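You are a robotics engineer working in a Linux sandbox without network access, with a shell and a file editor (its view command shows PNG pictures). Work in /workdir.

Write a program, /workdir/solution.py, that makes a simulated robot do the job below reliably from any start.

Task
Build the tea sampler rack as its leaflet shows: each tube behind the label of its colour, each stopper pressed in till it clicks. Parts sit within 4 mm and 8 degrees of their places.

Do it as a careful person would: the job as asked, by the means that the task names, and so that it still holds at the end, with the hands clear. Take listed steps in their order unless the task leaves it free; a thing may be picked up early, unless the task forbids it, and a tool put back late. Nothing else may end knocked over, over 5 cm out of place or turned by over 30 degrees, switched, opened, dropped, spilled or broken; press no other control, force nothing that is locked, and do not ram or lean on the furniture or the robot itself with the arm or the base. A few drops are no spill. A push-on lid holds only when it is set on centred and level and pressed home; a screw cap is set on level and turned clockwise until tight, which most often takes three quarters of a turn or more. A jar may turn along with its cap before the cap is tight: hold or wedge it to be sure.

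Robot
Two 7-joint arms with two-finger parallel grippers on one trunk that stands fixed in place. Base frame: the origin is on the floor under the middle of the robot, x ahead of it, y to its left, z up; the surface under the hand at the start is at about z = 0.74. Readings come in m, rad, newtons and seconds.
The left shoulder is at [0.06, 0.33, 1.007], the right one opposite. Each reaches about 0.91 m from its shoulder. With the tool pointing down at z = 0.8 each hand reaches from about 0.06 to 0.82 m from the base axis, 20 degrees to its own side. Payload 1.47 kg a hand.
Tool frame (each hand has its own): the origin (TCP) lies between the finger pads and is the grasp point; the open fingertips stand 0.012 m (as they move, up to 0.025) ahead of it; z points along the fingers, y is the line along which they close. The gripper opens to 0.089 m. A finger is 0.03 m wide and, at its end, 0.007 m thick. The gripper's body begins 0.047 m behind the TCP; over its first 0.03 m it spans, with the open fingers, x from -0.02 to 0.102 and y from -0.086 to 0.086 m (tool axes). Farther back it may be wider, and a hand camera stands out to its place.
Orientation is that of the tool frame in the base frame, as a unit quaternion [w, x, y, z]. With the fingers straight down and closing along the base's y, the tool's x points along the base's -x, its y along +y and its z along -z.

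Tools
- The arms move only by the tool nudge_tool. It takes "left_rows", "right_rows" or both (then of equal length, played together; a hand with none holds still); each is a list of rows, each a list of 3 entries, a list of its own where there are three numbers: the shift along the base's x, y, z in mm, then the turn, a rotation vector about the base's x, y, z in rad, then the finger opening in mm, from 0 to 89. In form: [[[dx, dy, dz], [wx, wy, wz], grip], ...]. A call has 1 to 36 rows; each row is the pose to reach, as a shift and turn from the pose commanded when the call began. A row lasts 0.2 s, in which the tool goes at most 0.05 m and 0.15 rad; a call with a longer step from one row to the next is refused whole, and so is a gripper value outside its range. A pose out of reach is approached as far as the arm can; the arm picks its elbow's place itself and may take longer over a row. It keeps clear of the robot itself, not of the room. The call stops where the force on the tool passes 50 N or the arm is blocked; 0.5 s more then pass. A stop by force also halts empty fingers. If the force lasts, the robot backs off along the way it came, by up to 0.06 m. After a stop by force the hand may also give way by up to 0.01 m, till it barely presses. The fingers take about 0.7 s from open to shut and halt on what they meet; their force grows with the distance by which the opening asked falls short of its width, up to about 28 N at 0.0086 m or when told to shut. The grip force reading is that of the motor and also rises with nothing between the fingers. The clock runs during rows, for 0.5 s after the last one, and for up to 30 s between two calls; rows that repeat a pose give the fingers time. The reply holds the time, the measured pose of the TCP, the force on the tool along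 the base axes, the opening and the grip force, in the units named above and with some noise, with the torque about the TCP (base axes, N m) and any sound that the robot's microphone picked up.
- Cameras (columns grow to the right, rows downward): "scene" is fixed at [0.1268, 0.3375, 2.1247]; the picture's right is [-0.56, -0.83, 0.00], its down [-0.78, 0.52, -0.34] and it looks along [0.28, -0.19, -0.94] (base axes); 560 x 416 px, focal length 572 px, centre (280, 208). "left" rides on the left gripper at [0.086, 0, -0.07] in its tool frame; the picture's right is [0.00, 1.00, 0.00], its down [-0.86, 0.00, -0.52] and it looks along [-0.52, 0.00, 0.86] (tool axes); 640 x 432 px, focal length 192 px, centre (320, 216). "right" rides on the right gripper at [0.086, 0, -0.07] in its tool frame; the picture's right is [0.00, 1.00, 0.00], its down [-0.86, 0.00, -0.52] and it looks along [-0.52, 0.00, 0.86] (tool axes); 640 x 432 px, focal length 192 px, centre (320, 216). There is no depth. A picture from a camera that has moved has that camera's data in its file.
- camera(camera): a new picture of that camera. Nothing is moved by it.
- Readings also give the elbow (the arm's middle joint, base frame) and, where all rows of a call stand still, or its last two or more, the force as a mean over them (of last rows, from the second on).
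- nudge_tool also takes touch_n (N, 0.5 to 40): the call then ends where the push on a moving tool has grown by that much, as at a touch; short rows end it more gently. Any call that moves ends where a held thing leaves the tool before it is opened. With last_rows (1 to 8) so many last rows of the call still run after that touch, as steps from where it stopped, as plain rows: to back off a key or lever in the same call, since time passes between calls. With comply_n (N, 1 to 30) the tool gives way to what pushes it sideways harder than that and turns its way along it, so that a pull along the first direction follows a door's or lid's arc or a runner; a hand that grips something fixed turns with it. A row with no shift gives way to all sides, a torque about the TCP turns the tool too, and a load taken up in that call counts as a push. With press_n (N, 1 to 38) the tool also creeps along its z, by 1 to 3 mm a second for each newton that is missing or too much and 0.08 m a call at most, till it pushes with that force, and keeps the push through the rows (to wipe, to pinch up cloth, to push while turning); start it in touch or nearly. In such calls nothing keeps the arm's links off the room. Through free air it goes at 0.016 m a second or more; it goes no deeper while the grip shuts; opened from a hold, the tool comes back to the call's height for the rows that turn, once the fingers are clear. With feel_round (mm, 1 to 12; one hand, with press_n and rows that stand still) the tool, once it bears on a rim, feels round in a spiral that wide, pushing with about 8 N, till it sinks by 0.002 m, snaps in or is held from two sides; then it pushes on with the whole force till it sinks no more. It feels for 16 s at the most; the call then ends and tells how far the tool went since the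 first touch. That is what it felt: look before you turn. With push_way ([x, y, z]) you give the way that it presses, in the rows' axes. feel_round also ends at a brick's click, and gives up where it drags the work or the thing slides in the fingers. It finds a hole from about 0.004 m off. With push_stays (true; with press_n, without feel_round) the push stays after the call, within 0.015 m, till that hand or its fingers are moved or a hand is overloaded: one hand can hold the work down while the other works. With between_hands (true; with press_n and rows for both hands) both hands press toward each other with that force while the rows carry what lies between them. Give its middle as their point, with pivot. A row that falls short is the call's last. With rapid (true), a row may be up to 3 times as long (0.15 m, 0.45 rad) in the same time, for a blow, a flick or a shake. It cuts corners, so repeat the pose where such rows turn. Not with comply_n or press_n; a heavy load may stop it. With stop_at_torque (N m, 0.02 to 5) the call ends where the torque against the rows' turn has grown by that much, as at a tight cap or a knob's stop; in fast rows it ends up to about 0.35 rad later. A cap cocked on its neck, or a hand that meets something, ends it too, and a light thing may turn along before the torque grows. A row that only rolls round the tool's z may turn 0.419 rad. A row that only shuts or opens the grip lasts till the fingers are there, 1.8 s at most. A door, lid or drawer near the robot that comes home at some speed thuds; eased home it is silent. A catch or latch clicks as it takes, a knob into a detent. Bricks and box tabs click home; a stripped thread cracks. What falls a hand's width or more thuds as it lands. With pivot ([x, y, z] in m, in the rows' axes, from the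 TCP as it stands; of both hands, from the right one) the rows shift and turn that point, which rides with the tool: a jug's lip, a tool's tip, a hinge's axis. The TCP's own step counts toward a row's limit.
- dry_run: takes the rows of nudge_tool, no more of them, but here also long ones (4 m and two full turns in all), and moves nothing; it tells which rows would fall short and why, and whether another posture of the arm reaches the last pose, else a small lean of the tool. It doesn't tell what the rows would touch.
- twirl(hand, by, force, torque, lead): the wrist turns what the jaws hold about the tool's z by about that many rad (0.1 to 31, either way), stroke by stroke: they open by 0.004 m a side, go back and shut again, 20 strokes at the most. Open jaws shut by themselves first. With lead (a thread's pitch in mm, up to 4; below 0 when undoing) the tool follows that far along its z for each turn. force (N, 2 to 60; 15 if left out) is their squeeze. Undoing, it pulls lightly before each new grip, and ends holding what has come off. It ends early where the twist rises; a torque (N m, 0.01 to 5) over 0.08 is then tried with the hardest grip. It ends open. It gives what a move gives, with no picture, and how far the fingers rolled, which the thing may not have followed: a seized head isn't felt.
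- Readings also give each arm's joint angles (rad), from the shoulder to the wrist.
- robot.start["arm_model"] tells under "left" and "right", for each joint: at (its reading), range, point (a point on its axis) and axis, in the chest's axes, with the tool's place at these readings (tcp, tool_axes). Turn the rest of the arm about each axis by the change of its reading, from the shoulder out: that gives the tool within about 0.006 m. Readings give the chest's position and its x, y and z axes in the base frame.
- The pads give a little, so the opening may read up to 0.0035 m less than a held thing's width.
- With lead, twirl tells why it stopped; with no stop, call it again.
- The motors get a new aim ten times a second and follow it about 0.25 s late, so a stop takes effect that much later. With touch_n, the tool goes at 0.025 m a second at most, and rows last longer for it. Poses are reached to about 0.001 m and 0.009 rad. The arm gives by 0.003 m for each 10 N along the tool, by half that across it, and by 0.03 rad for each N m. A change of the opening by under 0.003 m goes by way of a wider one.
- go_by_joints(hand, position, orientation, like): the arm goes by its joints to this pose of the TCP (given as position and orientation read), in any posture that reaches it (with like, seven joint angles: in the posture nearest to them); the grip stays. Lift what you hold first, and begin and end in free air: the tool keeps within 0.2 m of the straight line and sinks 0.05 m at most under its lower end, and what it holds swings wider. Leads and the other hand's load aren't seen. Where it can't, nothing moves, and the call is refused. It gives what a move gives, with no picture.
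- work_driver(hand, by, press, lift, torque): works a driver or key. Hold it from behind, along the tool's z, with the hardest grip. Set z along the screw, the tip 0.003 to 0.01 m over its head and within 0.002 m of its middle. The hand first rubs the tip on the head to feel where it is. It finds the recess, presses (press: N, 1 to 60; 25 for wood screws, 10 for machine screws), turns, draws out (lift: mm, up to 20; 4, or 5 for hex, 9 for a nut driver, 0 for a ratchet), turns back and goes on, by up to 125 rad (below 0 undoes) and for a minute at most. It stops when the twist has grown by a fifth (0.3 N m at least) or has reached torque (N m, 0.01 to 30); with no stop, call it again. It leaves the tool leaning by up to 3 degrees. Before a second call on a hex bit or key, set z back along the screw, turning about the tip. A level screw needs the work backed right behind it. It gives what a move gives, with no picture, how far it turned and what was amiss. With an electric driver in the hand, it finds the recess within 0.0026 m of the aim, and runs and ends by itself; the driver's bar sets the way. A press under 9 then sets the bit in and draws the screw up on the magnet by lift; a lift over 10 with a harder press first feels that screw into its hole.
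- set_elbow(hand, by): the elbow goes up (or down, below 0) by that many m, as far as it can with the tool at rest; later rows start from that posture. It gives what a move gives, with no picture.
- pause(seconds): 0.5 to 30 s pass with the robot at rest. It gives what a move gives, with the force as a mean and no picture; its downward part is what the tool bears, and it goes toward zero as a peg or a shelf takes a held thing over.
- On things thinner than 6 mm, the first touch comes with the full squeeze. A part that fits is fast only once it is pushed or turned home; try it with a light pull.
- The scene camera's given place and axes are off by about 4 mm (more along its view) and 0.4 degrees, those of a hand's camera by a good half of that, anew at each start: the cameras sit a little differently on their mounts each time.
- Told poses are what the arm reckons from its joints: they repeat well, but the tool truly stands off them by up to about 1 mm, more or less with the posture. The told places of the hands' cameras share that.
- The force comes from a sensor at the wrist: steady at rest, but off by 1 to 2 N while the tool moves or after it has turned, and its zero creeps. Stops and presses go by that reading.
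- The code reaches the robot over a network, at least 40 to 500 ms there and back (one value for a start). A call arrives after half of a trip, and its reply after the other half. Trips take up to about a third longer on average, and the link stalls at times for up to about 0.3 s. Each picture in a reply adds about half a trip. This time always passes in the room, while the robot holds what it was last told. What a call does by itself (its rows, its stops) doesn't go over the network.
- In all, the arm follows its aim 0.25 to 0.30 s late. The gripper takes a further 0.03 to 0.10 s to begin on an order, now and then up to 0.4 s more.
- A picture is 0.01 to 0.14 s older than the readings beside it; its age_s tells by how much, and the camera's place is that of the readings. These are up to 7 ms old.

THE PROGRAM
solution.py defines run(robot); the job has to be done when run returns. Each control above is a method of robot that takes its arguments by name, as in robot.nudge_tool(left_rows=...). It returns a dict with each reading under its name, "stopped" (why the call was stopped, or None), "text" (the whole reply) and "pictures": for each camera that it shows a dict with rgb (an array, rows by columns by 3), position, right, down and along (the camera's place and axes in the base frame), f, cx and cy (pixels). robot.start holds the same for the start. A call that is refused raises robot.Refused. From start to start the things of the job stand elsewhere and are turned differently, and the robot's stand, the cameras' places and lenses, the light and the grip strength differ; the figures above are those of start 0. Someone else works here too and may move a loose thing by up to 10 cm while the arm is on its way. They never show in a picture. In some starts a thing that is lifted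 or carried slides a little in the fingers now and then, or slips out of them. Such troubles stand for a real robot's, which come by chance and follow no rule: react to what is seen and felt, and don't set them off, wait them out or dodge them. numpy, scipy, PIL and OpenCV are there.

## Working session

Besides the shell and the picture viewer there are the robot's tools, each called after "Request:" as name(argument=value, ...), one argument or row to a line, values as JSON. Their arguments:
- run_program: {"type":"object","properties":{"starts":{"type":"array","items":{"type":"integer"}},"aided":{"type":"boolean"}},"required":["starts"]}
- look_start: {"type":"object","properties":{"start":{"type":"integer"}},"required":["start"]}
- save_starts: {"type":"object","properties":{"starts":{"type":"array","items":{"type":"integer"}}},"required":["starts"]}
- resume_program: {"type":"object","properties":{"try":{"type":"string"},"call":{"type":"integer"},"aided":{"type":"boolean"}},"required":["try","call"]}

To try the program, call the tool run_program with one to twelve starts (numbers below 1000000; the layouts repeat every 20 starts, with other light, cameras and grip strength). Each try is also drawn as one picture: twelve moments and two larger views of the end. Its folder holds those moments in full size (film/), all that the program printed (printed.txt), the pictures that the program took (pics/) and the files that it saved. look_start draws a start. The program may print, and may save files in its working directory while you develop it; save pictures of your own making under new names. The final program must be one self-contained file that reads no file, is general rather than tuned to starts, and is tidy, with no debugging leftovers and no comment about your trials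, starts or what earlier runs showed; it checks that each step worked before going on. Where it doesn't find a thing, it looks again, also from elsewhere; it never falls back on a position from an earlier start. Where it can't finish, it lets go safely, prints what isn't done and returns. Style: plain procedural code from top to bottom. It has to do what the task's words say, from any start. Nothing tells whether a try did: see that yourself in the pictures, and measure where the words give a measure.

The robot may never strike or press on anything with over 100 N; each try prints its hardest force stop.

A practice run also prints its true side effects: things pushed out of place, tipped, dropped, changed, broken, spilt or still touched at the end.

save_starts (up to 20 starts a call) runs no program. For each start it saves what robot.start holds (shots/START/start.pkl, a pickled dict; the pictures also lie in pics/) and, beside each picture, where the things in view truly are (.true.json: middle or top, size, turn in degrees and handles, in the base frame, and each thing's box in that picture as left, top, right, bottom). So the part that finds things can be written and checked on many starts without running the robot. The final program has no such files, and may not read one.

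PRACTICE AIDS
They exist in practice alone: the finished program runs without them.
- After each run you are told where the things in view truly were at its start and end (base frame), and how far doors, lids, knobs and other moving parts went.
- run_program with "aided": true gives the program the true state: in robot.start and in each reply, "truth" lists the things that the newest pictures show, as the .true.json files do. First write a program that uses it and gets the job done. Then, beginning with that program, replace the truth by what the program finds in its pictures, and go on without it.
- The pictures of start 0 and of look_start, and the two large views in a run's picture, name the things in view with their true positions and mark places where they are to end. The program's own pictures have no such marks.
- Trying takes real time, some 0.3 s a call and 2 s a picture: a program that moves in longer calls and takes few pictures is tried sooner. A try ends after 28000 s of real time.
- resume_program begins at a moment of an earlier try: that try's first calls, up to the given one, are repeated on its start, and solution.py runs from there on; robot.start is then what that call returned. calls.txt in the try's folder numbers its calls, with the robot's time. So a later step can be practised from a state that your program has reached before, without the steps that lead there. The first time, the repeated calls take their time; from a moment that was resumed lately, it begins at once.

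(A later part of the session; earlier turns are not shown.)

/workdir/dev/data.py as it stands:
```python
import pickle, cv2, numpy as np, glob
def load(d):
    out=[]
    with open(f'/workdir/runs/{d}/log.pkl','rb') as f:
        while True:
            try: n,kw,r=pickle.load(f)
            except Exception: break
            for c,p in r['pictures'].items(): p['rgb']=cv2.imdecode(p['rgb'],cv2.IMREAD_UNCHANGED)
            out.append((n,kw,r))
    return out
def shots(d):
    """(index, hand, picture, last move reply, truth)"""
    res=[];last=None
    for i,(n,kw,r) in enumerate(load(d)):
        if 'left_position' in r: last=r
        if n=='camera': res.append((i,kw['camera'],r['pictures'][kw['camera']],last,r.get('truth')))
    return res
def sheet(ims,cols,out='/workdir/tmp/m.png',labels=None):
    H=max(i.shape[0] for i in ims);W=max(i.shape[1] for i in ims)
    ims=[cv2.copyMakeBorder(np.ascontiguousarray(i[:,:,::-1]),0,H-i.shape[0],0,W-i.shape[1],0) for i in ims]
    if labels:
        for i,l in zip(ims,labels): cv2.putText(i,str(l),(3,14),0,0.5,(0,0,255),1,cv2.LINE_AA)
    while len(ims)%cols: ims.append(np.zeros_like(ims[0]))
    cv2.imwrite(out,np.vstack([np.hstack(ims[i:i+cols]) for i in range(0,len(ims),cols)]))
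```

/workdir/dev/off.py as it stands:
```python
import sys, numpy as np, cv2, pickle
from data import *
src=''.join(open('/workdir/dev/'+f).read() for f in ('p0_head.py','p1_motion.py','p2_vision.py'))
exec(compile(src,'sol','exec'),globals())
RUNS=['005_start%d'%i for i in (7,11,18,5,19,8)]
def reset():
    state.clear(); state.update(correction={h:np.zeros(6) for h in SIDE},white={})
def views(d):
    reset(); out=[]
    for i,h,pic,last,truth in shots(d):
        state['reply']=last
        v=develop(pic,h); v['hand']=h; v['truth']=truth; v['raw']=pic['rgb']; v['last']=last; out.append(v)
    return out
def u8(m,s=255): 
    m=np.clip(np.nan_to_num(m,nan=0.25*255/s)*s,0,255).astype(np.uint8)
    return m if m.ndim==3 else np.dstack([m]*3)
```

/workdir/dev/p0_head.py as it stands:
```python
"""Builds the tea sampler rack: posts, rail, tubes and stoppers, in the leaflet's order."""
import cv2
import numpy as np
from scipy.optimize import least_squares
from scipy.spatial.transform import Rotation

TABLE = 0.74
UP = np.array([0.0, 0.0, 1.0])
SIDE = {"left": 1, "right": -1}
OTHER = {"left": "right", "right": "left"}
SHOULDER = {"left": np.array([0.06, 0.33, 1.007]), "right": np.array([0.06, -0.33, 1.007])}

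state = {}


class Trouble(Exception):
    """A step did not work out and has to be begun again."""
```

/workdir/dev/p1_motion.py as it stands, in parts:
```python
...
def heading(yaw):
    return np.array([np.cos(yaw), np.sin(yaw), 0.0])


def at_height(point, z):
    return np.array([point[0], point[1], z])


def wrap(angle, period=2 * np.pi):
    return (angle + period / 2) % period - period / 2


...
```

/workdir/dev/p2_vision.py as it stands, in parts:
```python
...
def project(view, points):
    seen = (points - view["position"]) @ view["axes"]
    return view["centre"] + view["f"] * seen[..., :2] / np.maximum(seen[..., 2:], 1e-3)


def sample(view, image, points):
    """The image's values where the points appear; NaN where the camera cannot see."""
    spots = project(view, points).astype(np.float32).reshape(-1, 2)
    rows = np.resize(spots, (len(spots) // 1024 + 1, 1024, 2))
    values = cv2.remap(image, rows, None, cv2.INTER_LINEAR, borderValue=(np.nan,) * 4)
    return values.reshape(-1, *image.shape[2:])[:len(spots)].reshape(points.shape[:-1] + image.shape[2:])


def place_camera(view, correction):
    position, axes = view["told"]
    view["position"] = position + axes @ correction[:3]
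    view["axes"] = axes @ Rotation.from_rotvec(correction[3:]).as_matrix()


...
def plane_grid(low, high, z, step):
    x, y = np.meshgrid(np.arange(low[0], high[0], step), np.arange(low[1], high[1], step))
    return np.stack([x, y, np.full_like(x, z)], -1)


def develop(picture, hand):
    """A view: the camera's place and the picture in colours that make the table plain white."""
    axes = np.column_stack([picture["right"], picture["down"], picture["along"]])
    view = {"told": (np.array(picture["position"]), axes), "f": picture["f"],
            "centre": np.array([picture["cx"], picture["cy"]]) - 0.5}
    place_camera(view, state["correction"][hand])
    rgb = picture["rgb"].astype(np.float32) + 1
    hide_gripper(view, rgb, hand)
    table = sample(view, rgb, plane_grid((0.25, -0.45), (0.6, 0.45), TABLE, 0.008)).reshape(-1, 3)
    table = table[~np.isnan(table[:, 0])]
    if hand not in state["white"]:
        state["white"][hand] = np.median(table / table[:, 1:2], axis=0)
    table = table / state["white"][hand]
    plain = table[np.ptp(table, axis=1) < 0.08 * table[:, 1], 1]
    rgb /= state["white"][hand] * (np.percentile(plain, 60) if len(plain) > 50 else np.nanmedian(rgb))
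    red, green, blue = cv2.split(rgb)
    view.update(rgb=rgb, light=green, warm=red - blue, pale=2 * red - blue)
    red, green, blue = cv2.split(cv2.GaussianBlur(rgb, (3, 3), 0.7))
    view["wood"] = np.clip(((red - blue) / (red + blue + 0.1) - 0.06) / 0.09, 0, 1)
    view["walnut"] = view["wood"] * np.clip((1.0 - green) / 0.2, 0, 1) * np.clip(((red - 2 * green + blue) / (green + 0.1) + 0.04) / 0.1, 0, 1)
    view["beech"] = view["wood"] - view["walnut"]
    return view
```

View /workdir/tmp/m.png

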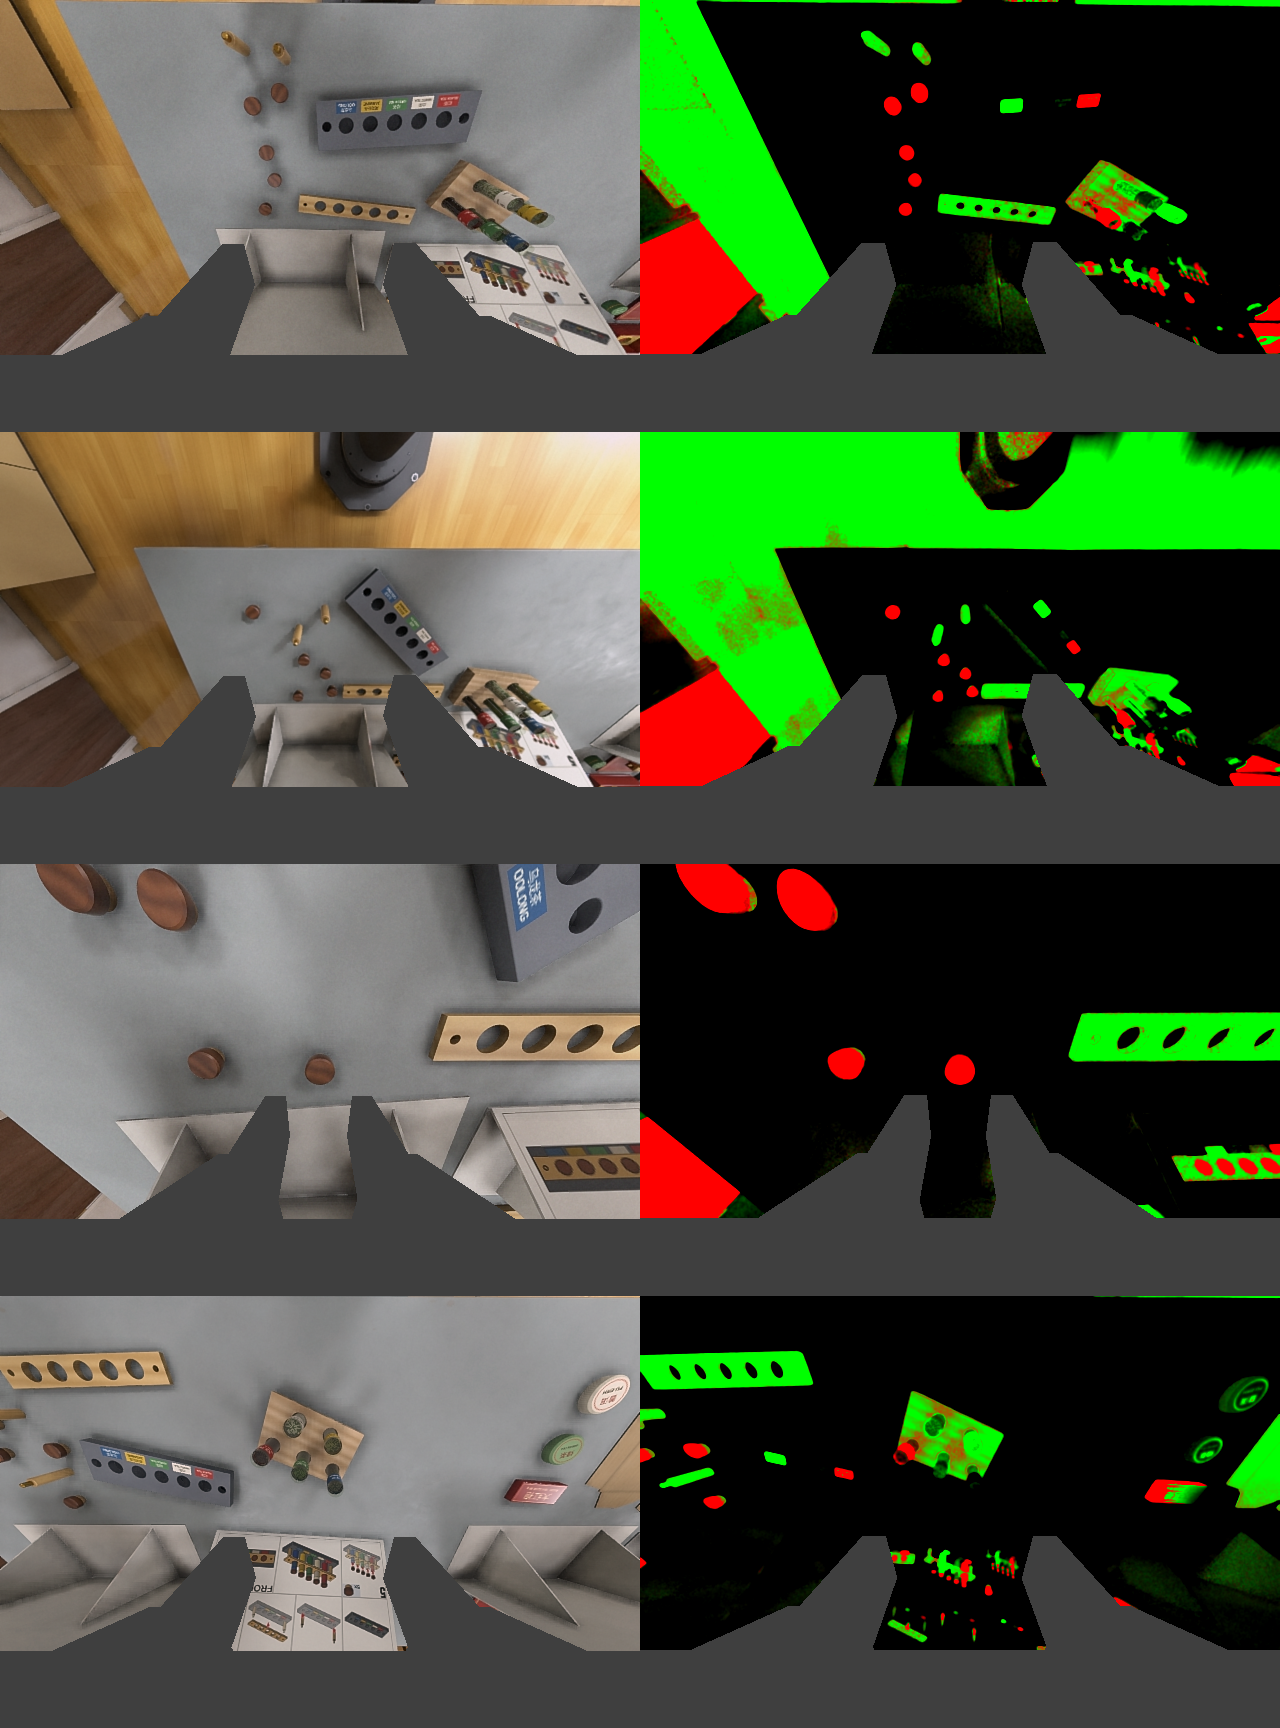

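```bash
cd /workdir/dev; cat >> p0_head.py <<'EOF'
EOF
python3 - <<'EOF'
s=open('/workdir/dev/p0_head.py').read()
s=s.replace('''state = {}
''','''# The kit, in metres. A part's origin is the middle of its underside.
SOCKETS = [(x, 0.0) for x in (-0.084, -0.042, 0.0, 0.042, 0.084)]
POST_HOLES = [(-0.1185, 0.0), (0.1185, 0.0)]
BLOCK_HOLES = [(0.06, 0.028), (0.03, -0.028), (0.0, 0.028), (-0.03, -0.028), (-0.06, 0.028)]
LABEL_OFFSET = -0.029
SLABS = {"foot": (0.270, 0.080, 0.022), "rail": (0.264, 0.042, 0.010), "block": (0.170, 0.106, 0.028)}
HOLES = {"foot": [(*at, 0.01325) for at in SOCKETS] + [(*at, 0.0085) for at in POST_HOLES],
         "rail": [(*at, 0.0135) for at in SOCKETS] + [(*at, 0.0046) for at in POST_HOLES],
         "block": []}
# Round parts as cylinders of (from, to, radius).
ROUND = {"post": [(0.0, 0.064, 0.008), (0.064, 0.078, 0.004)],
         "stopper": [(0.0, 0.011, 0.010), (0.011, 0.024, 0.014)],
         "tube": [(0.0, 0.115, 0.0125)]}
BAND = (0.075, 0.105, 0.0125)
# Colours as the logarithms of red to green and of green to blue.
COLOURS = {"red": (0.8, 0.08), "cream": (0.07, 0.05), "green": (-0.27, 0.37), "yellow": (0.22, 0.92),
           "blue": (-0.27, -0.25)}
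WORK_AREA = ((0.12, -0.62), (0.84, 0.62))

state = {}
''')
s=s.replace("from scipy.optimize import least_squares","from scipy.optimize import least_squares, linear_sum_assignment")
open('/workdir/dev/p0_head.py','w').write(s)
EOF
cat >> p2_vision.py <<'EOF'


# ---------------------------------------------------------------- shapes of the parts

def unit(vectors):
    return vectors / (np.linalg.norm(vectors, axis=-1, keepdims=True) + 1e-12)


def dot(a, b):
    return np.sum(a * b, axis=-1, keepdims=True)


def make_part(kind, origin, yaw=0.0, tilt=0.0):
    return {"kind": kind, "origin": np.array(origin), "axes": Rotation.from_euler("ZY", [yaw, tilt]).as_matrix()}


def on_part(part, x, y, z=0.0):
    return part["origin"] + np.stack(np.broadcast_arrays(x, y, z), -1) @ part["axes"].T


def yaw_of(part):
    return np.arctan2(part["axes"][1, 0], part["axes"][0, 0])


def crosses(eye, points, origin, axis, cylinder):
    """Where along each line of sight (0 at the eye, 1 at its point) it enters the cylinder; inf if it misses."""
    low, high, radius = cylinder
    start, sight = eye - origin, points - eye
    level, climb = dot(start, axis), dot(sight, axis) + 1e-12
    start, sight = start - level * axis, sight - climb * axis
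    nearest = -dot(start, sight) / (dot(sight, sight) + 1e-12)
    miss = start + nearest * sight
    inside = radius ** 2 - dot(miss, miss)
    half = np.sqrt(np.maximum(inside, 0) / (dot(sight, sight) + 1e-12))
    ends = (low - level) / climb, (high - level) / climb
    enter, leave = np.maximum(nearest - half, np.minimum(*ends)), np.minimum(nearest + half, np.maximum(*ends))
    return np.where((inside > 0) & (enter < leave), enter, np.inf)[..., 0]


def round_outline(eye, origin, axis, cylinders, spacing):
    """Points on the silhouette of round parts and their outward normals; NaN where one cylinder covers another."""
    origin, axis = origin[..., None, :], axis[..., None, :]
    level = dot(eye - origin, axis)
    toward = eye - origin - level * axis
    front = unit(toward)
    aside = np.cross(axis, front)
    points, normals = [], []
    for cylinder in cylinders:
        low, high, radius = cylinder
        graze = np.arccos(np.minimum(radius / np.sqrt(dot(toward, toward) + 1e-12), 1))
        arc = np.linspace(-0.85, 0.85, int(2.7 * radius / spacing) + 2)[:, None]
        run = np.linspace(low + 0.002, high - 0.002, int((high - low) / spacing) + 1)[:, None]
        strokes = [(np.where(faces_eye, np.pi + arc * (np.pi - graze), arc * graze), height, False)
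                   for height, faces_eye in ((low, level < low), (high, level > high))]
        strokes += [(side * graze, run, True) for side in (1, -1)]
        for angle, height, straight in strokes:
            outward = np.cos(angle) * front + np.sin(angle) * aside
            spot = origin + height * axis + radius * outward
            normal = unit(np.cross(axis if straight else np.cross(axis, outward), spot - eye))
            normal = normal * np.sign(dot(normal, spot - origin - (low + high) / 2 * axis))
            for other in cylinders:
                if other is not cylinder:
                    covered = np.isfinite(crosses(eye, spot + 0.001 * normal, origin, axis, other))
                    normal = np.where(covered[..., None], np.nan, normal)
            points.append(spot)
            normals.append(normal)
    return np.concatenate(points, -2), np.concatenate(normals, -2)


def slab_outline(eye, part):
    """Points on the rims of a flat part's upper face and their normals, which point off that face."""
    length, width, height = SLABS[part["kind"]]
    spots, offs = [], []
    for x, y, radius in HOLES[part["kind"]]:
        for angle in np.linspace(0, 2 * np.pi, int(radius / 0.0006), endpoint=False):
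            spots.append(np.array([x, y, height]) + radius * heading(angle))
            offs.append(-heading(angle))
    if part["kind"] != "foot":
        for side in (1, -1):
            for x in np.arange(0.005 - length / 2, length / 2 - 0.004, 0.005):
                spots.append((x, side * width / 2, height))
                offs.append((0, side, 0))
            for y in np.arange(0.004 - width / 2, width / 2 - 0.003, 0.003):
                spots.append((side * length / 2, y, height))
                offs.append((side, 0, 0))
    points, off = on_part(part, *np.transpose(spots)), np.array(offs) @ part["axes"].T
    normals = unit(np.cross(np.cross(part["axes"][:, 2], off), points - eye))
    return points, normals * np.sign(dot(normals, off))


def outline(view, part):
    if part["kind"] in SLABS:
        return slab_outline(view["position"], part)
    return round_outline(view["position"], part["origin"], part["axes"][:, 2], ROUND[part["kind"]], 0.002)


def in_sight(view, points, blockers):
    """Which points no round part among the blockers hides."""
    free = np.ones(points.shape[:-1], bool)
    for part in blockers:
        for low, high, radius in ROUND.get(part["kind"], []):
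            swollen = (low, high + 0.001, radius + 0.0015)
            free &= crosses(view["position"], points, part["origin"], part["axes"][:, 2], swollen) > 1
    return free


# ---------------------------------------------------------------- fitting a part to the edges in pictures

EDGE_CHANNEL = {"foot": "light", "rail": "pale", "block": "pale", "post": "warm", "stopper": "warm"}


def find_edges(view, part, reach, blockers):
    """Outline points (in the part's frame), the edge pixels found for them, their normals, and how many were sought."""
    points, normals = outline(view, part)
    spots, across = project(view, points), unit(normals @ view["axes"][:, :2])
    pixels = max(reach * view["f"] / np.linalg.norm(points - view["position"], axis=1).mean(), 1.5)
    steps = np.arange(-np.ceil(pixels) - 2, np.ceil(pixels) + 2.1, 0.5)
    lines = np.nan_to_num(spots[:, None] + steps[:, None] * across[:, None], nan=-9).astype(np.float32)
    profile = cv2.remap(view[EDGE_CHANNEL[part["kind"]]], lines, None, cv2.INTER_LINEAR, borderValue=np.nan)
    usable = ~np.isnan(profile).any(axis=1) & in_sight(view, points, blockers)
    if usable.sum() < 8:
        return np.zeros((0, 3)), np.zeros((0, 2)), np.zeros((0, 2)), 0
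    profile, points, spots, across = profile[usable], points[usable], spots[usable], across[usable]
    fall = profile[:, :-3] + profile[:, 1:-2] - profile[:, 2:-1] - profile[:, 3:]
    middles = steps[:-3] + 0.75
    best = np.argmax((fall * np.exp(-0.3 * (middles / pixels) ** 2))[:, 1:-1], axis=1) + 1
    before, peak, after = (fall[np.arange(len(fall)), best + k] for k in (-1, 0, 1))
    offset = middles[best] + 0.25 * np.clip((after - before) / (2 * peak - before - after + 1e-9), -1, 1)
    clear = peak > max(0.03, 0.25 * np.median(peak))
    local = (points - part["origin"]) @ part["axes"]
    return local[clear], (spots + offset[:, None] * across)[clear], across[clear], usable.sum()


def shifted(part, change):
    """The part moved by change[:3] and turned about its origin by change[3:]."""
    return {**part, "origin": part["origin"] + change[:3], "axes": Rotation.from_rotvec(change[3:]).as_matrix() @ part["axes"]}


def edge_misfit(view, part, edges):
    local, spots, across, _ = edges
    return dot(project(view, on_part(part, *local.T)) - spots, across)[:, 0]


def fit(views, part, freedoms=None, blockers=(), reaches=(0.005, 0.003, 0.0015)):
    """Moves the part onto its edges; tells how many of them were in sight and what share of those agree."""
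    if freedoms is None:
        freedoms = np.eye(6)[[0, 1, 5] if part["kind"] in SLABS else [0, 1]]
    for reach in reaches:
        found = [find_edges(view, part, reach, blockers) for view in views]
        sought = sum(edges[3] for edges in found)
        if sought < 12:
            return {**part, "sought": sought, "agree": 0.0}

        def misfit(amounts):
            moved = shifted(part, amounts @ freedoms)
            return np.concatenate([edge_misfit(view, moved, edges) for view, edges in zip(views, found)])

        result = least_squares(lambda amounts: np.append(misfit(amounts), 30 * amounts), np.zeros(len(freedoms)),
                               loss="cauchy", f_scale=max(0.5, 300 * reach), x_scale=0.001, max_nfev=12)
        agree = np.sum(np.abs(misfit(result.x)) < 0.8) / sought
        part = shifted(part, result.x @ freedoms)
    return {**part, "sought": sought, "agree": agree}


def calibrate(hand, views, foot):
    """Finds how the camera sits on its mount from views of the foot out of different directions."""
    spread = np.array([0.002] * 3 + [0.004] * 3)
    freedoms = np.eye(6)[[0, 1, 5]]
    for reach in (0.004, 0.002):
        found = [find_edges(view, fit([view], foot), reach, ()) for view in views]

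        def misfit(amounts):
            for view in views:
                place_camera(view, amounts[:6])
            moved = shifted(foot, amounts[6:] @ freedoms)
            errors = [edge_misfit(view, moved, edges) for view, edges in zip(views, found)]
            return np.concatenate(errors + [np.tile(0.3 * amounts[:6] / spread, 20)])

        start = np.append(state["correction"][hand], np.zeros(3))
        amounts = least_squares(misfit, start, loss="soft_l1", f_scale=0.5, x_scale=0.001).x
        misfit(amounts)
        state["correction"][hand] = amounts[:6]
        foot = shifted(foot, amounts[6:] @ freedoms)
    return foot


# ---------------------------------------------------------------- finding parts anywhere on the table

def mean_seen(values, axis=0):
    seen = ~np.isnan(values)
    return np.where(seen, values, 0).sum(axis) / np.maximum(seen.sum(axis), 1)


def peaks(scores, places, apart, least, most):
    """Indices of the best scores whose places lie apart."""
    chosen = []
    for index in np.argsort(-scores):
        if scores[index] < least or len(chosen) == most:
            break
        if all(np.linalg.norm(places[index] - places[other]) > apart for other in chosen):
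            chosen.append(index)
    return chosen


def slab_pattern(kind, x, y):
    """Regions of a flat part's upper face, each with the channel that shows it and a weight."""
    length, width, _ = SLABS[kind]
    outside = np.maximum(abs(x) - length / 2, abs(y) - width / 2)
    from_hole = np.min([np.hypot(x - a, y - b) - r for a, b, r in HOLES[kind]] + [np.ones_like(x)], axis=0)
    if kind == "foot":
        labels = np.any([(abs(x - a) < 0.015) & (abs(y - LABEL_OFFSET) < 0.007) for a, _ in SOCKETS], axis=0)
        plain = (outside < -0.002) & (from_hole > 0.002) & (y > -0.018)
        return [("shade", from_hole < -0.002, 1), ("shade", plain, -1), ("wood", plain, -1), ("vivid", labels, 1), ("vivid", plain, -1)]
    regions = [("wood", (outside < -0.002) & (from_hole > 0.002), 1), ("wood", (outside > 0.008) & (outside < 0.02), -1)]
    if kind == "rail":
        regions += [("pale", (outside < -0.002) & (from_hole > 0.002), 0.3), ("pale", from_hole < -0.003, -0.3)]
    return regions


def scan_for_slab(views, kind, z=TABLE):
    """Likely poses of a flat part, the best first."""
    step = 0.003
    grid = plane_grid(*WORK_AREA, z + SLABS[kind][2], step)
    y, x = step * np.mgrid[-52:53, -52:53]
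    channels = {name for name, _, _ in slab_pattern(kind, x, y)}
    maps = {name: mean_seen(np.array([sample(view, view[name], grid) for view in views])).astype(np.float32) for name in channels}
    best, best_yaw = np.full(grid.shape[:2], -np.inf), np.zeros(grid.shape[:2])
    for yaw in np.arange(0, 2 * np.pi if kind == "foot" else np.pi, 0.05):
        regions = slab_pattern(kind, x * np.cos(yaw) + y * np.sin(yaw), y * np.cos(yaw) - x * np.sin(yaw))
        score = sum(cv2.filter2D(maps[name], -1, sum(w * mask / mask.sum() for n, mask, w in regions if n == name).astype(np.float32))
                    for name in channels)
        best_yaw[score > best] = yaw
        best = np.maximum(best, score)
    places = grid.reshape(-1, 3)
    return [{**make_part(kind, at_height(places[i], z), best_yaw.flat[i]), "score": best.flat[i]}
            for i in peaks(best.ravel(), places, 0.02, 0.3, 4)]


ROUND_CHANNEL = {"post": "beech", "stopper": "walnut"}


def round_score(views, kind, origins, axes):
    """How well round parts at these poses fill their outlines with their colour, and nothing beyond."""
    contrasts = []
    for view in views:
        points, normals = round_outline(view["position"], origins, axes, ROUND[kind], 0.008)
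        margin = 0.001 + np.linalg.norm(points - view["position"], axis=-1, keepdims=True) * 1.2 / view["f"]
        channel = view[ROUND_CHANNEL[kind]]
        contrasts.append(sample(view, channel, points - np.minimum(margin, 0.003) * normals) - sample(view, channel, points + 1.3 * margin * normals))
    contrasts = np.concatenate(contrasts, -1)
    return np.nansum(contrasts, -1) / np.maximum(np.sum(~np.isnan(contrasts), -1), 0.5 * points.shape[-2])


def scan_for_upright(views, kind, area=WORK_AREA):
    """Likely places of round parts that stand on the table, the best first."""
    origins = plane_grid(*area, TABLE, 0.0025).reshape(-1, 3)
    middles = origins + 0.6 * ROUND[kind][-1][1] * UP
    origins = origins[mean_seen(np.array([sample(view, view[ROUND_CHANNEL[kind]], middles) for view in views])) > 0.6]
    scores = round_score(views, kind, origins, UP)
    return [{**make_part(kind, origins[i]), "score": scores[i]} for i in peaks(scores, origins, 0.02, 0.3, 12)]
EOF
python3 - <<'EOF'
s=open('/workdir/dev/p2_vision.py').read()
s=s.replace('''    view["beech"] = view["wood"] - view["walnut"]
''','''    view["beech"] = view["wood"] - view["walnut"]
    view["shade"] = -np.log(np.clip(green, 0.3, 1.3))
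    view["vivid"] = np.minimum(2 * (abs(red - green) + abs(green - blue)) / (red + green + blue), 1)
''')
s=s.replace("spots = project(view, points).astype(np.float32).reshape(-1, 2)","spots = np.nan_to_num(project(view, points), nan=-9).astype(np.float32).reshape(-1, 2)")
open('/workdir/dev/p2_vision.py','w').write(s)
EOF
cat > t1.py <<'EOF'
from off import *
import time
def tr(vs,name):
    seen={}
    for v in vs:
        for t in v['truth']:
            if name in t['name']: seen[tuple(t['centre'])]=t
    return list(seen.values())
def err(p,ts):
    t=min(ts,key=lambda t:np.hypot(*(p['origin'][:2]-t['centre'][:2])))
    e=1000*(p['origin'][:2]-t['centre'][:2])
    s='(%.1f %.1f'%tuple(e)
    if p['kind'] in SLABS: s+=' %.1fd'%np.degrees(wrap(yaw_of(p)-np.radians(t['yaw']),2*np.pi if p['kind']=='foot' else np.pi))
    return s+' s%.2f a%.2f)'%(p.get('score',0),p.get('agree',0))
if __name__=='__main__':
  for d in RUNS:
    vs=views(d); print(d)
    for k in SLABS:
        t0=time.time(); c=scan_for_slab(vs[:2],k); t1=time.time()
        print(' ',k,' '.join(err(fit(vs[:2],p),tr(vs[:2],k)) for p in c[:3]),'%.1f %.1fs'%(t1-t0,time.time()-t1))
    for k in ('post','stopper'):
        t0=time.time(); c=scan_for_upright(vs[:2],k); t1=time.time()
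        print(' ',k,' '.join(err(fit(vs[:2],p),tr(vs[:2],k)) for p in c[:7]),'%.1f %.1fs'%(t1-t0,time.time()-t1))
EOF
python3 t1.py
```

```text
005_start7
  foot (2.0 2.8 -0.7d s0.99 a0.55) (-0.4 44.5 -0.6d s0.85 a0.40) (4.5 -38.9 -0.6d s0.79 a0.42) 1.6 0.1s
  rail (1.6 1.7 -0.4d s1.23 a0.62) (7.1 43.2 -0.5d s0.90 a0.46) (-3.9 -40.2 -0.5d s0.86 a0.42) 0.6 0.1s
  block (-211.8 -739.3 -65.6d s0.85 a0.51) (2.4 0.9 -0.6d s0.78 a0.72) (-191.7 -739.4 -65.5d s0.74 a0.43) 0.3 0.0s
  post (0.3 4.6 s0.93 a0.90) (0.8 4.4 s0.75 a0.83) (64.1 138.2 s0.50 a0.42) 0.3 0.1s
  stopper (-0.5 1.4 s0.79 a0.50) (-0.3 3.4 s0.68 a0.43) (2.5 1.1 s0.67 a0.48) (3.6 3.7 s0.65 a0.32) (2.9 2.6 s0.64 a0.43) (15.8 275.6 s0.48 a0.25) (306.3 831.1 s0.47 a0.54) 0.0 0.1s
005_start11
  foot (1.3 -3.1 0.1d s1.07 a0.95) (2.8 -45.0 0.1d s0.89 a0.69) (-0.2 38.6 0.1d s0.87 a0.74) 1.5 0.0s
  rail (0.1 -3.6 -0.4d s1.23 a0.97) (23.9 -38.0 -0.4d s0.92 a0.88) (-23.9 31.2 -0.3d s0.90 a0.71) 0.6 0.1s
  block (-9.8 -9.7 -0.2d s0.68 a0.57) (-321.0 -369.2 -27.2d s0.68 a0.59) (-319.1 -67.4 -28.4d s0.66 a0.61) 0.3 0.0s
  post (0.2 -3.5 s0.99 a0.88) (-0.4 -3.7 s0.95 a0.88) (-126.5 -32.0 s0.51 a0.26) (294.9 592.4 s0.47 a0.32) (-125.7 176.7 s0.47 a0.25) (-126.3 -116.9 s0.47 a0.25) (-124.8 264.2 s0.46 a0.26) 0.9 0.1s
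  stopper (-0.3 -3.1 s0.84 a0.63) (-0.4 -0.8 s0.82 a0.41) (54.0 598.1 s0.78 a0.60) (-0.1 -3.0 s0.72 a0.44) (53.8 598.2 s0.71 a0.67) (-0.5 -4.6 s0.62 a0.48) (0.3 -3.6 s0.55 a0.38) 0.1 0.1s
005_start18
  foot (-1.0 2.0 -0.6d s0.90 a0.92) (28.1 31.8 -0.4d s0.79 a0.63) (-30.4 -27.9 -0.5d s0.71 a0.67) 1.6 0.1s
  rail (-0.9 1.6 0.2d s1.01 a0.79) (0.2 -40.8 0.3d s0.75 a0.42) (2.9 -140.9 -0.0d s0.68 a0.30) 0.6 0.1s
  block (-15.8 2.6 0.1d s0.63 a0.50) (-386.2 396.0 9.6d s0.63 a0.39) (-384.8 371.3 8.3d s0.61 a0.38) 0.3 0.0s
  post (-0.7 2.1 s0.96 a0.88) (-0.7 1.7 s0.96 a0.88) (-121.7 473.2 s0.46 a0.26) (-168.6 -201.1 s0.46 a0.27) (-122.6 -47.9 s0.45 a0.27) (-123.3 828.0 s0.45 a0.40) (-122.0 239.6 s0.45 a0.26) 0.9 0.1s
  stopper (-0.0 1.5 s0.82 a0.62) (-0.5 1.7 s0.79 a0.66) (-0.4 2.0 s0.78 a0.60) (-0.9 1.8 s0.77 a0.49) (0.0 1.9 s0.74 a0.55) (102.6 341.9 s0.64 a0.83) (108.9 340.7 s0.51 a0.62) 0.1 0.1s
005_start5
  foot (0.9 0.2 0.2d s1.02 a0.78) (24.4 -34.3 0.1d s0.88 a0.59) (-22.6 34.9 0.2d s0.84 a0.56) 1.6 0.1s
  rail (1.0 0.7 0.2d s1.29 a0.83) (-312.1 56.0 3.1d s0.91 a0.37) (-1.1 -41.2 0.3d s0.90 a0.61) 0.6 0.1s
  block (0.4 -0.9 -0.0d s0.78 a0.57) (-8.7 12.7 0.0d s0.63 a0.30) (11.4 -17.8 -0.5d s0.60 a0.42) 0.3 0.1s
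  post (2.0 1.3 s0.99 a0.90) (1.1 1.7 s0.91 a0.91) (-135.0 395.2 s0.48 a0.36) (-62.8 499.2 s0.42 a0.26) (-47.6 1.8 s0.40 a0.39) (18.5 238.0 s0.34 a0.37) (-134.6 789.2 s0.33 a0.20) 0.6 0.1s
  stopper (1.1 1.2 s0.80 a0.56) (2.4 1.1 s0.79 a0.60) (2.6 0.8 s0.78 a0.40) (3.1 1.6 s0.76 a0.56) (2.9 0.6 s0.55 a0.66) (185.2 608.0 s0.53 a0.36) (-88.8 107.1 s0.50 a0.36) 0.1 0.1s
005_start19
  foot (-2.1 1.6 -0.0d s1.06 a0.59) (-35.1 -21.8 0.0d s0.88 a0.48) (34.1 23.1 -0.1d s0.84 a0.43) 1.7 0.1s
  rail (0.0 1.0 0.0d s1.29 a0.66) (-2.6 -41.9 -0.1d s0.91 a0.50) (3.2 43.6 0.2d s0.89 a0.46) 0.6 0.1s
  block (1.6 -0.5 0.4d s0.84 a0.50) (1.3 1.3 0.4d s0.71 a0.55) (3.3 -24.8 -1.2d s0.69 a0.31) 0.3 0.1s
  post (0.8 3.6 s0.97 a0.75) (0.9 -1.5 s0.94 a0.75) (-65.8 457.0 s0.40 a0.27) (-50.9 311.4 s0.33 a0.28) (-58.8 360.7 s0.33 a0.44) (-66.1 431.6 s0.31 a0.22) (347.7 519.2 s0.30 a0.32) 0.4 0.1s
  stopper (-2.5 -2.3 s0.99 a0.67) (1.3 1.0 s0.87 a0.66) (0.4 -0.1 s0.86 a0.52) (0.5 0.6 s0.85 a0.59) (1.3 1.3 s0.82 a0.66) (183.2 579.6 s0.53 a0.28) (261.8 -322.9 s0.47 a0.30) 0.2 0.1s
005_start8
  foot (1.0 -2.3 0.1d s1.04 a0.82) (11.0 38.4 0.1d s0.87 a0.60) (-9.1 -42.8 0.0d s0.81 a0.57) 1.8 0.1s
  rail (0.2 -1.6 -0.6d s1.39 a0.60) (-0.9 40.3 -0.6d s0.95 a0.42) (1.2 -43.9 -0.5d s0.92 a0.45) 0.6 0.1s
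  block (2.5 -2.4 0.6d s0.80 a0.63) (-5.9 -23.2 0.8d s0.69 a0.39) (2.5 -2.4 0.7d s0.68 a0.62) 0.3 0.1s
  post (-0.9 1.0 s0.85 a0.77) (1.7 1.2 s0.78 a0.57) (-45.4 134.0 s0.69 a0.41) (-45.7 61.6 s0.62 a0.38) (-46.4 172.8 s0.62 a0.38) (-46.8 207.8 s0.54 a0.31) (-47.8 254.5 s0.53 a0.33) 0.2 0.1s
  stopper (2.1 -2.1 s0.98 a0.66) (0.6 -0.8 s0.72 a0.53) (2.7 -3.7 s0.71 a0.55) (1.0 -2.5 s0.70 a0.50) (3.1 -3.7 s0.57 a0.48) (7.3 498.7 s0.51 a0.29) (45.3 272.7 s0.50 a0.27) 0.0 0.1s
```

```bash
cd /workdir/dev; cat > t2.py <<'EOF'
from t1 import *
def tp(t,kind):
    c=np.array(t['centre']); return make_part(kind,[c[0],c[1],t['foot_top_z'][0]],np.radians(t['yaw']))
for d in RUNS:
    vs=views(d); print(d)
    foot=fit(vs[:2],scan_for_slab(vs[:2],'foot')[0]); ft=tr(vs[:2],'foot')
    for h,ix in (('left',[0,2,3,4]),('right',[1,10,11,12])):
        f=calibrate(h,[vs[i] for i in ix],foot)
        for v in vs:
            if v['hand']==h: place_camera(v,state['correction'][h])
        print(' ',h,np.round(state['correction'][h]*1000,1),err(f,ft),'|',' '.join(err(fit([vs[i]],f),ft) for i in ix))
    bt=tr(vs[:2],'block'); tubes=[tp(t,'tube') for t in tr(vs[:2],'sample tube')]
    print('  block',' '.join(err(fit([vs[i]],tp(bt[0],'block'),blockers=tubes),bt) for i in (0,5,6,8)))
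    b=fit([vs[5]],tp(bt[0],'block'),blockers=tubes)
    print('  tubes',' '.join(err({'kind':'tube','origin':on_part(b,*a)},tr(vs[:2],'sample tube'))[:-13] for a in BLOCK_HOLES))
    for k,ix in (('post',(13,14,15,16)),('stopper',(17,18)),('rail',(19,))):
        o=[]
        for i in ix:
            ts=tr([vs[i]],k); p=np.array(vs[i]['last']['right_position'])
            t=min(ts,key=lambda t:np.hypot(*(p[:2]-t['centre'][:2])))
            o.append(err(fit([vs[i]],shifted(tp(t,k),np.array([.002,-.002,0,0,0,0]))),ts))
        print(' ',k,' '.join(o))
EOF
python3 t2.py | sed 's/ s0.00//g; s/ s[01]\.[0-9][0-9]//g'
```

```text
005_start7
  left [ 2.5 -3.  -5.5  2.  -1.3  2.7] (0.1 0.1 -0.2d a0.55) | (0.2 -0.0 -0.1d a1.00) (0.1 0.1 -0.2d a1.00) (0.1 0.0 -0.2d a1.00) (0.1 0.1 -0.2d a1.00)
  right [ -0.8   0.5  -2.9  -0.3   1.7 -11.9] (-0.6 1.4 -0.1d a0.55) | (-0.3 1.5 -0.0d a1.00) (-0.5 1.4 -0.1d a1.00) (-1.0 1.6 -0.0d a1.00) (-0.5 1.2 -0.1d a1.00)
  block (-0.7 0.7 0.0d a0.94) (-0.7 0.4 0.0d a1.00) (-0.7 0.5 0.0d a1.00) (-0.6 0.2 -0.0d a1.00)
  tubes (-0.7 0.2 (-0.8 -0.0 (-0.4 -0.4 (-0.5 0.4 (-0.1 -0.0
  post (-0.4 1.3 a0.93) (0.1 -0.0 a0.73) (0.2 1.2 a0.89) (-1.3 2.2 a0.77)
  stopper (-3.1 2.7 a0.60) (-2.4 2.7 a0.57)
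  rail (-3.1 2.1 0.6d a0.98)
005_start11
  left [ 1.5  0.2 -2.5 -0.7  2.5 -0.7] (0.4 -0.1 -0.0d a0.95) | (0.5 0.0 0.0d a1.00) (0.3 -0.1 -0.0d a1.00) (0.4 -0.2 0.0d a1.00) (0.3 -0.1 -0.1d a1.00)
  right [ 1.5  1.1 -1.6 -1.7  0.  -3.4] (0.8 -0.9 0.2d a0.95) | (0.9 -0.7 0.2d a1.00) (0.9 -0.8 0.1d a1.00) (0.6 -1.0 0.2d a1.00) (0.9 -0.9 0.2d a1.00)
  block (0.3 -0.9 -0.6d a0.97) (0.5 -0.5 -0.8d a1.00) (0.5 -0.2 -0.7d a1.00) (0.1 -0.6 -0.6d a1.00)
  tubes (0.1 -1.0 (-0.4 0.2 (0.6 -0.1 (0.1 0.0 (1.1 -0.3
  post (1.3 -1.6 a0.87) (1.8 -1.7 a0.66) (1.6 -1.5 a0.92) (1.9 -1.2 a0.75)
  stopper (1.5 -1.0 a0.66) (2.2 -1.2 a0.56)
  rail (0.7 -0.9 -0.1d a1.00)
005_start18
  left [ 0.1  1.  -2.4 -1.3 -1.5  0.7] (-0.8 -0.4 -0.5d a0.92) | (-0.6 -0.5 -0.6d a1.00) (-0.7 -0.3 -0.5d a0.99) (-0.9 -0.4 -0.5d a0.99) (-0.8 -0.3 -0.5d a1.00)
  right [-1.6  0.4  0.4  3.6  0.3 -1.1] (-1.6 -0.1 -0.5d a0.92) | (-1.3 -0.1 -0.6d a0.99) (-1.7 -0.1 -0.5d a0.98) (-1.7 -0.2 -0.5d a0.98) (-1.6 -0.2 -0.5d a0.99)
  block (-2.2 -0.1 0.2d a0.76) (-0.5 -0.7 0.1d a1.00) (-0.4 -0.6 0.1d a1.00) (-0.4 -0.5 0.0d a1.00)
  tubes (-0.0 -0.9 (-0.4 -0.5 (0.2 -0.5 (-0.2 -0.1 (-0.6 -0.0
  post (-1.1 0.4 a0.90) (-0.2 0.2 a0.76) (-1.3 0.4 a0.93) (-0.1 0.1 a0.78)
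  stopper (0.5 0.1 a0.65) (1.7 -0.2 a0.55)
  rail (-0.8 -0.4 -0.6d a0.92)
005_start5
  left [-0.6  0.5 -2.4  0.8  1.5  3.2] (-0.4 -0.8 0.1d a0.78) | (-0.4 -0.9 0.1d a1.00) (-0.4 -0.8 0.1d a1.00) (-0.4 -0.8 0.1d a1.00) (-0.4 -0.8 0.1d a1.00)
  right [-1.1 -1.4  0.5  1.2  0.2  1.3] (0.3 0.2 0.1d a0.78) | (0.3 0.3 0.1d a0.96) (0.3 0.2 0.1d a0.99) (0.2 0.1 0.1d a0.99) (0.3 0.2 0.1d a1.00)
  block (-0.2 -0.4 -0.4d a1.00) (0.4 -0.9 -0.5d a1.00) (0.3 -0.5 -0.3d a1.00) (0.6 -0.6 -0.4d a1.00)
  tubes (-0.1 -0.5 (0.6 -0.4 (0.7 -0.5 (0.5 -0.4 (0.6 -0.5
  post (1.4 1.4 a0.89) (2.1 1.5 a0.70) (1.4 -0.3 a0.87) (1.5 -0.9 a0.76)
  stopper (1.5 1.1 a0.63) (0.6 1.3 a0.56)
  rail (1.3 1.1 -0.0d a0.95)
005_start19
  left [ 2.2 -2.1 -0.   1.2 -4.5 -2. ] (-1.2 -0.2 -0.0d a0.59) | (-1.2 -0.1 0.0d a1.00) (-1.2 -0.2 0.0d a1.00) (-1.3 -0.1 -0.0d a1.00) (-1.1 -0.2 -0.1d a1.00)
  right [-0.1 -1.3  1.5 -1.  -0.5  1.2] (-1.9 0.7 -0.0d a0.59) | (-2.0 0.8 0.0d a1.00) (-1.9 0.7 -0.0d a1.00) (-2.0 0.6 -0.0d a1.00) (-1.9 0.7 0.0d a1.00)
  block (-0.4 -0.4 0.4d a1.00) (-0.6 -1.1 0.4d a1.00) (-0.4 -0.8 0.3d a1.00) (-0.1 -1.2 0.4d a1.00)
  tubes (-1.1 -1.0 (-0.5 -0.5 (-0.8 -0.5 (-1.2 -1.0 (-0.6 -1.0
  post (-1.6 -0.0 a0.91) (-1.2 -0.5 a0.81) (-0.5 0.0 a0.93) (0.2 -0.3 a0.85)
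  stopper (-0.5 -0.2 a0.57) (0.3 -0.5 a0.48)
  rail (-1.7 -0.0 0.1d a1.00)
005_start8
  left [ 1.1  0.  -0.1  1.8  2.2  0.4] (0.1 0.1 0.2d a0.82) | (0.1 -0.1 0.2d a0.99) (0.0 0.1 0.2d a1.00) (0.1 0.2 0.2d a1.00) (0.1 0.0 0.2d a1.00)
  right [-1.   0.2 -4.1  1.   0.3 -2.1] (0.4 -0.6 0.3d a0.82) | (0.6 -0.8 0.2d a0.97) (0.3 -0.6 0.3d a1.00) (0.5 -0.5 0.3d a1.00) (0.3 -0.7 0.3d a1.00)
  block (-0.2 0.6 0.3d a1.00) (-0.1 0.3 0.2d a1.00) (-0.1 -0.2 0.1d a1.00) (-0.2 -0.1 0.1d a1.00)
  tubes (0.4 0.1 (0.5 -0.5 (-0.3 -0.6 (-0.3 -0.2 (-0.0 -0.3
  post (1.2 -1.8 a0.97) (2.3 -1.9 a0.76) (0.7 -1.4 a1.00) (1.0 -1.4 a0.79)
  stopper (0.8 -2.3 a0.63) (1.5 -2.3 a0.58)
  rail (-0.0 0.1 -0.5d a0.98)
```

```bash
cd /workdir/dev; cat >> off.py <<'EOF'
def overlay(v,parts,size=60,zoom=5,centre=None,img=None):
    c=project(v,on_part(parts[0],0,0,(ROUND[parts[0]['kind']][-1][1] if parts[0]['kind'] in ROUND else 0.02)/2)) if centre is None else np.array(centre)
    M=np.array([[zoom,0,zoom*(size/2-c[0])],[0,zoom,zoom*(size/2-c[1])]],float)
    im=cv2.warpAffine(np.clip(v['raw']*1.4,0,255).astype(np.uint8) if img is None else img,M,(size*zoom,size*zoom),flags=cv2.INTER_CUBIC)
    for p in parts:
        P,N=outline(v,p)
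        for q in project(v,P[~np.isnan(N[:,0])]): cv2.circle(im,tuple(np.round(M@[*q,1]).astype(int)),1,(0,255,0),-1)
        if p['kind'] in EDGE_CHANNEL:
            for q in find_edges(v,p,0.0015,())[1]: cv2.circle(im,tuple(np.round(M@[*q,1]).astype(int)),1,(0,0,255),-1)
    return im
def tp(t,kind):
    c=np.array(t['centre']); return make_part(kind,[c[0],c[1],t['foot_top_z'][0]],np.radians(t['yaw']))
def calibrated(d):
    vs=views(d); foot=fit(vs[:2],scan_for_slab(vs[:2],'foot')[0])
    for h,ix in (('left',[0,2,3,4]),('right',[1,10,11,12])):
        calibrate(h,[vs[i] for i in ix],foot)
    for v in vs: place_camera(v,state['correction'][v['hand']])
    return vs
EOF
cat > t3.py <<'EOF'
from t1 import *
ims=[]
for d in ('005_start11','005_start19','005_start8'):
    vs=calibrated(d)
    for k,i in (('stopper',17),('stopper',18),('post',13),('post',14)):
        ts=tr([vs[i]],k); p=np.array(vs[i]['last']['right_position'])
        t=min(ts,key=lambda t:np.hypot(*(p[:2]-t['centre'][:2])))
        f=fit([vs[i]],tp(t,k))
        ims.append(overlay(vs[i],[f],*( (64,5) if i==18 else (40,8) if i==17 else (80,4) if i==13 else (160,2))))
sheet(ims,4)
EOF
python3 t3.py
```

```text
(no output)
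```

View /workdir/tmp/m.png

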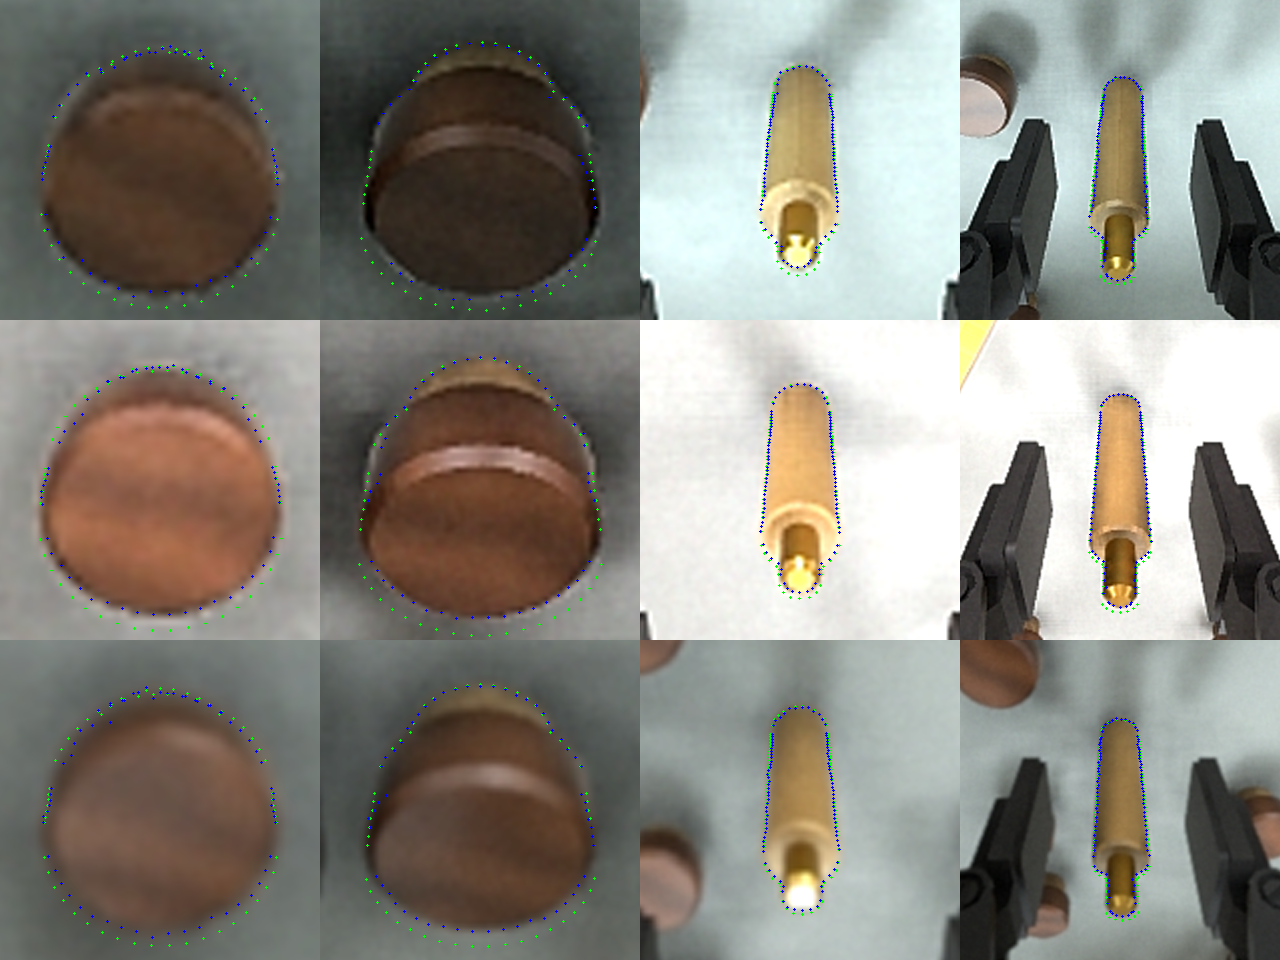

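```bash
cd /workdir/dev; cat > t4.py <<'EOF'
from t1 import *
from scipy.optimize import minimize
data={'stopper':[],'post':[]}
for d in RUNS:
    vs=calibrated(d)
    for k,ix in (('stopper',(17,18)),('post',(13,14)),('post',(15,16))):
        ts=tr([vs[ix[0]]],k); p=np.array(vs[ix[0]]['last']['right_position'])
        t=min(ts,key=lambda t:np.hypot(*(p[:2]-t['centre'][:2])))
        data[k].append(([vs[i] for i in ix],tp(t,k)))
def ev(k,show=False):
    a=[];dd=[]
    for v,p in data[k]:
        f=[fit([u],p) for u in v]; a.append([q['agree'] for q in f]); dd.append(1000*(f[1]['origin']-f[0]['origin'])[:2]@np.array([heading(np.arctan2(*v[0]['axes'][1::-1,2]))[:2]]).T)
    return np.round(np.mean(a,0),2), np.round(np.mean(dd),2), np.round(np.std(dd),2)
for sh in ([(0,.011,.010),(.011,.024,.014)],[(0,.011,.010),(.011,.022,.014)],[(0.0015,.011,.010),(.011,.022,.014)],[(0.002,.012,.010),(.012,.022,.014)],[(0.002,.012,.010),(.012,.0225,.0138)],[(0.003,.012,.010),(.012,.022,.014)],[(0.002,.013,.010),(.013,.022,.014)],[(0.001,.012,.010),(.012,.022,.0137)],[(0.001,.012,.0095),(.012,.022,.014)]):
    ROUND['stopper']=sh; print(sh,ev('stopper'))
for sh in ([(0,.064,.008),(.064,.078,.004)],[(0.001,.064,.008),(.064,.076,.004)],[(0.0015,.063,.008),(.063,.076,.004)],[(0.0,.063,.008),(.063,.076,.004)],[(0.001,.063,.0078),(.063,.076,.0038)],[(0.001,.063,.008),(.063,.075,.004)]):
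    ROUND['post']=sh; print(sh,ev('post'))
EOF
python3 t4.py
```

```text
[(0, 0.011, 0.01), (0.011, 0.024, 0.014)] (array([0.62, 0.45]), np.float64(0.4), np.float64(0.82))
[(0, 0.011, 0.01), (0.011, 0.022, 0.014)] (array([0.75, 0.56]), np.float64(0.42), np.float64(0.73))
[(0.0015, 0.011, 0.01), (0.011, 0.022, 0.014)] (array([0.81, 0.59]), np.float64(-0.01), np.float64(0.57))
[(0.002, 0.012, 0.01), (0.012, 0.022, 0.014)] (array([0.86, 0.62]), np.float64(0.05), np.float64(0.45))
[(0.002, 0.012, 0.01), (0.012, 0.0225, 0.0138)] (array([0.88, 0.65]), np.float64(0.12), np.float64(0.42))
[(0.003, 0.012, 0.01), (0.012, 0.022, 0.014)] (array([0.87, 0.56]), np.float64(-0.11), np.float64(0.39))
[(0.002, 0.013, 0.01), (0.013, 0.022, 0.014)] (array([0.89, 0.67]), np.float64(0.2), np.float64(0.47))
[(0.001, 0.012, 0.01), (0.012, 0.022, 0.0137)] (array([0.91, 0.7 ]), np.float64(0.47), np.float64(0.73))
[(0.001, 0.012, 0.0095), (0.012, 0.022, 0.014)] (array([0.85, 0.6 ]), np.float64(0.17), np.float64(0.48))
[(0, 0.064, 0.008), (0.064, 0.078, 0.004)] (array([0.91, 0.76]), np.float64(0.64), np.float64(0.52))
[(0.001, 0.064, 0.008), (0.064, 0.076, 0.004)] (array([0.98, 0.78]), np.float64(0.57), np.float64(0.52))
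[(0.0015, 0.063, 0.008), (0.063, 0.076, 0.004)] (array([0.98, 0.82]), np.float64(0.56), np.float64(0.53))
[(0.0, 0.063, 0.008), (0.063, 0.076, 0.004)] (array([0.98, 0.85]), np.float64(0.71), np.float64(0.47))
[(0.001, 0.063, 0.0078), (0.063, 0.076, 0.0038)] (array([0.99, 0.88]), np.float64(0.47), np.float64(0.57))
[(0.001, 0.063, 0.008), (0.063, 0.075, 0.004)] (array([0.99, 0.84]), np.float64(0.35), np.float64(0.48))
```

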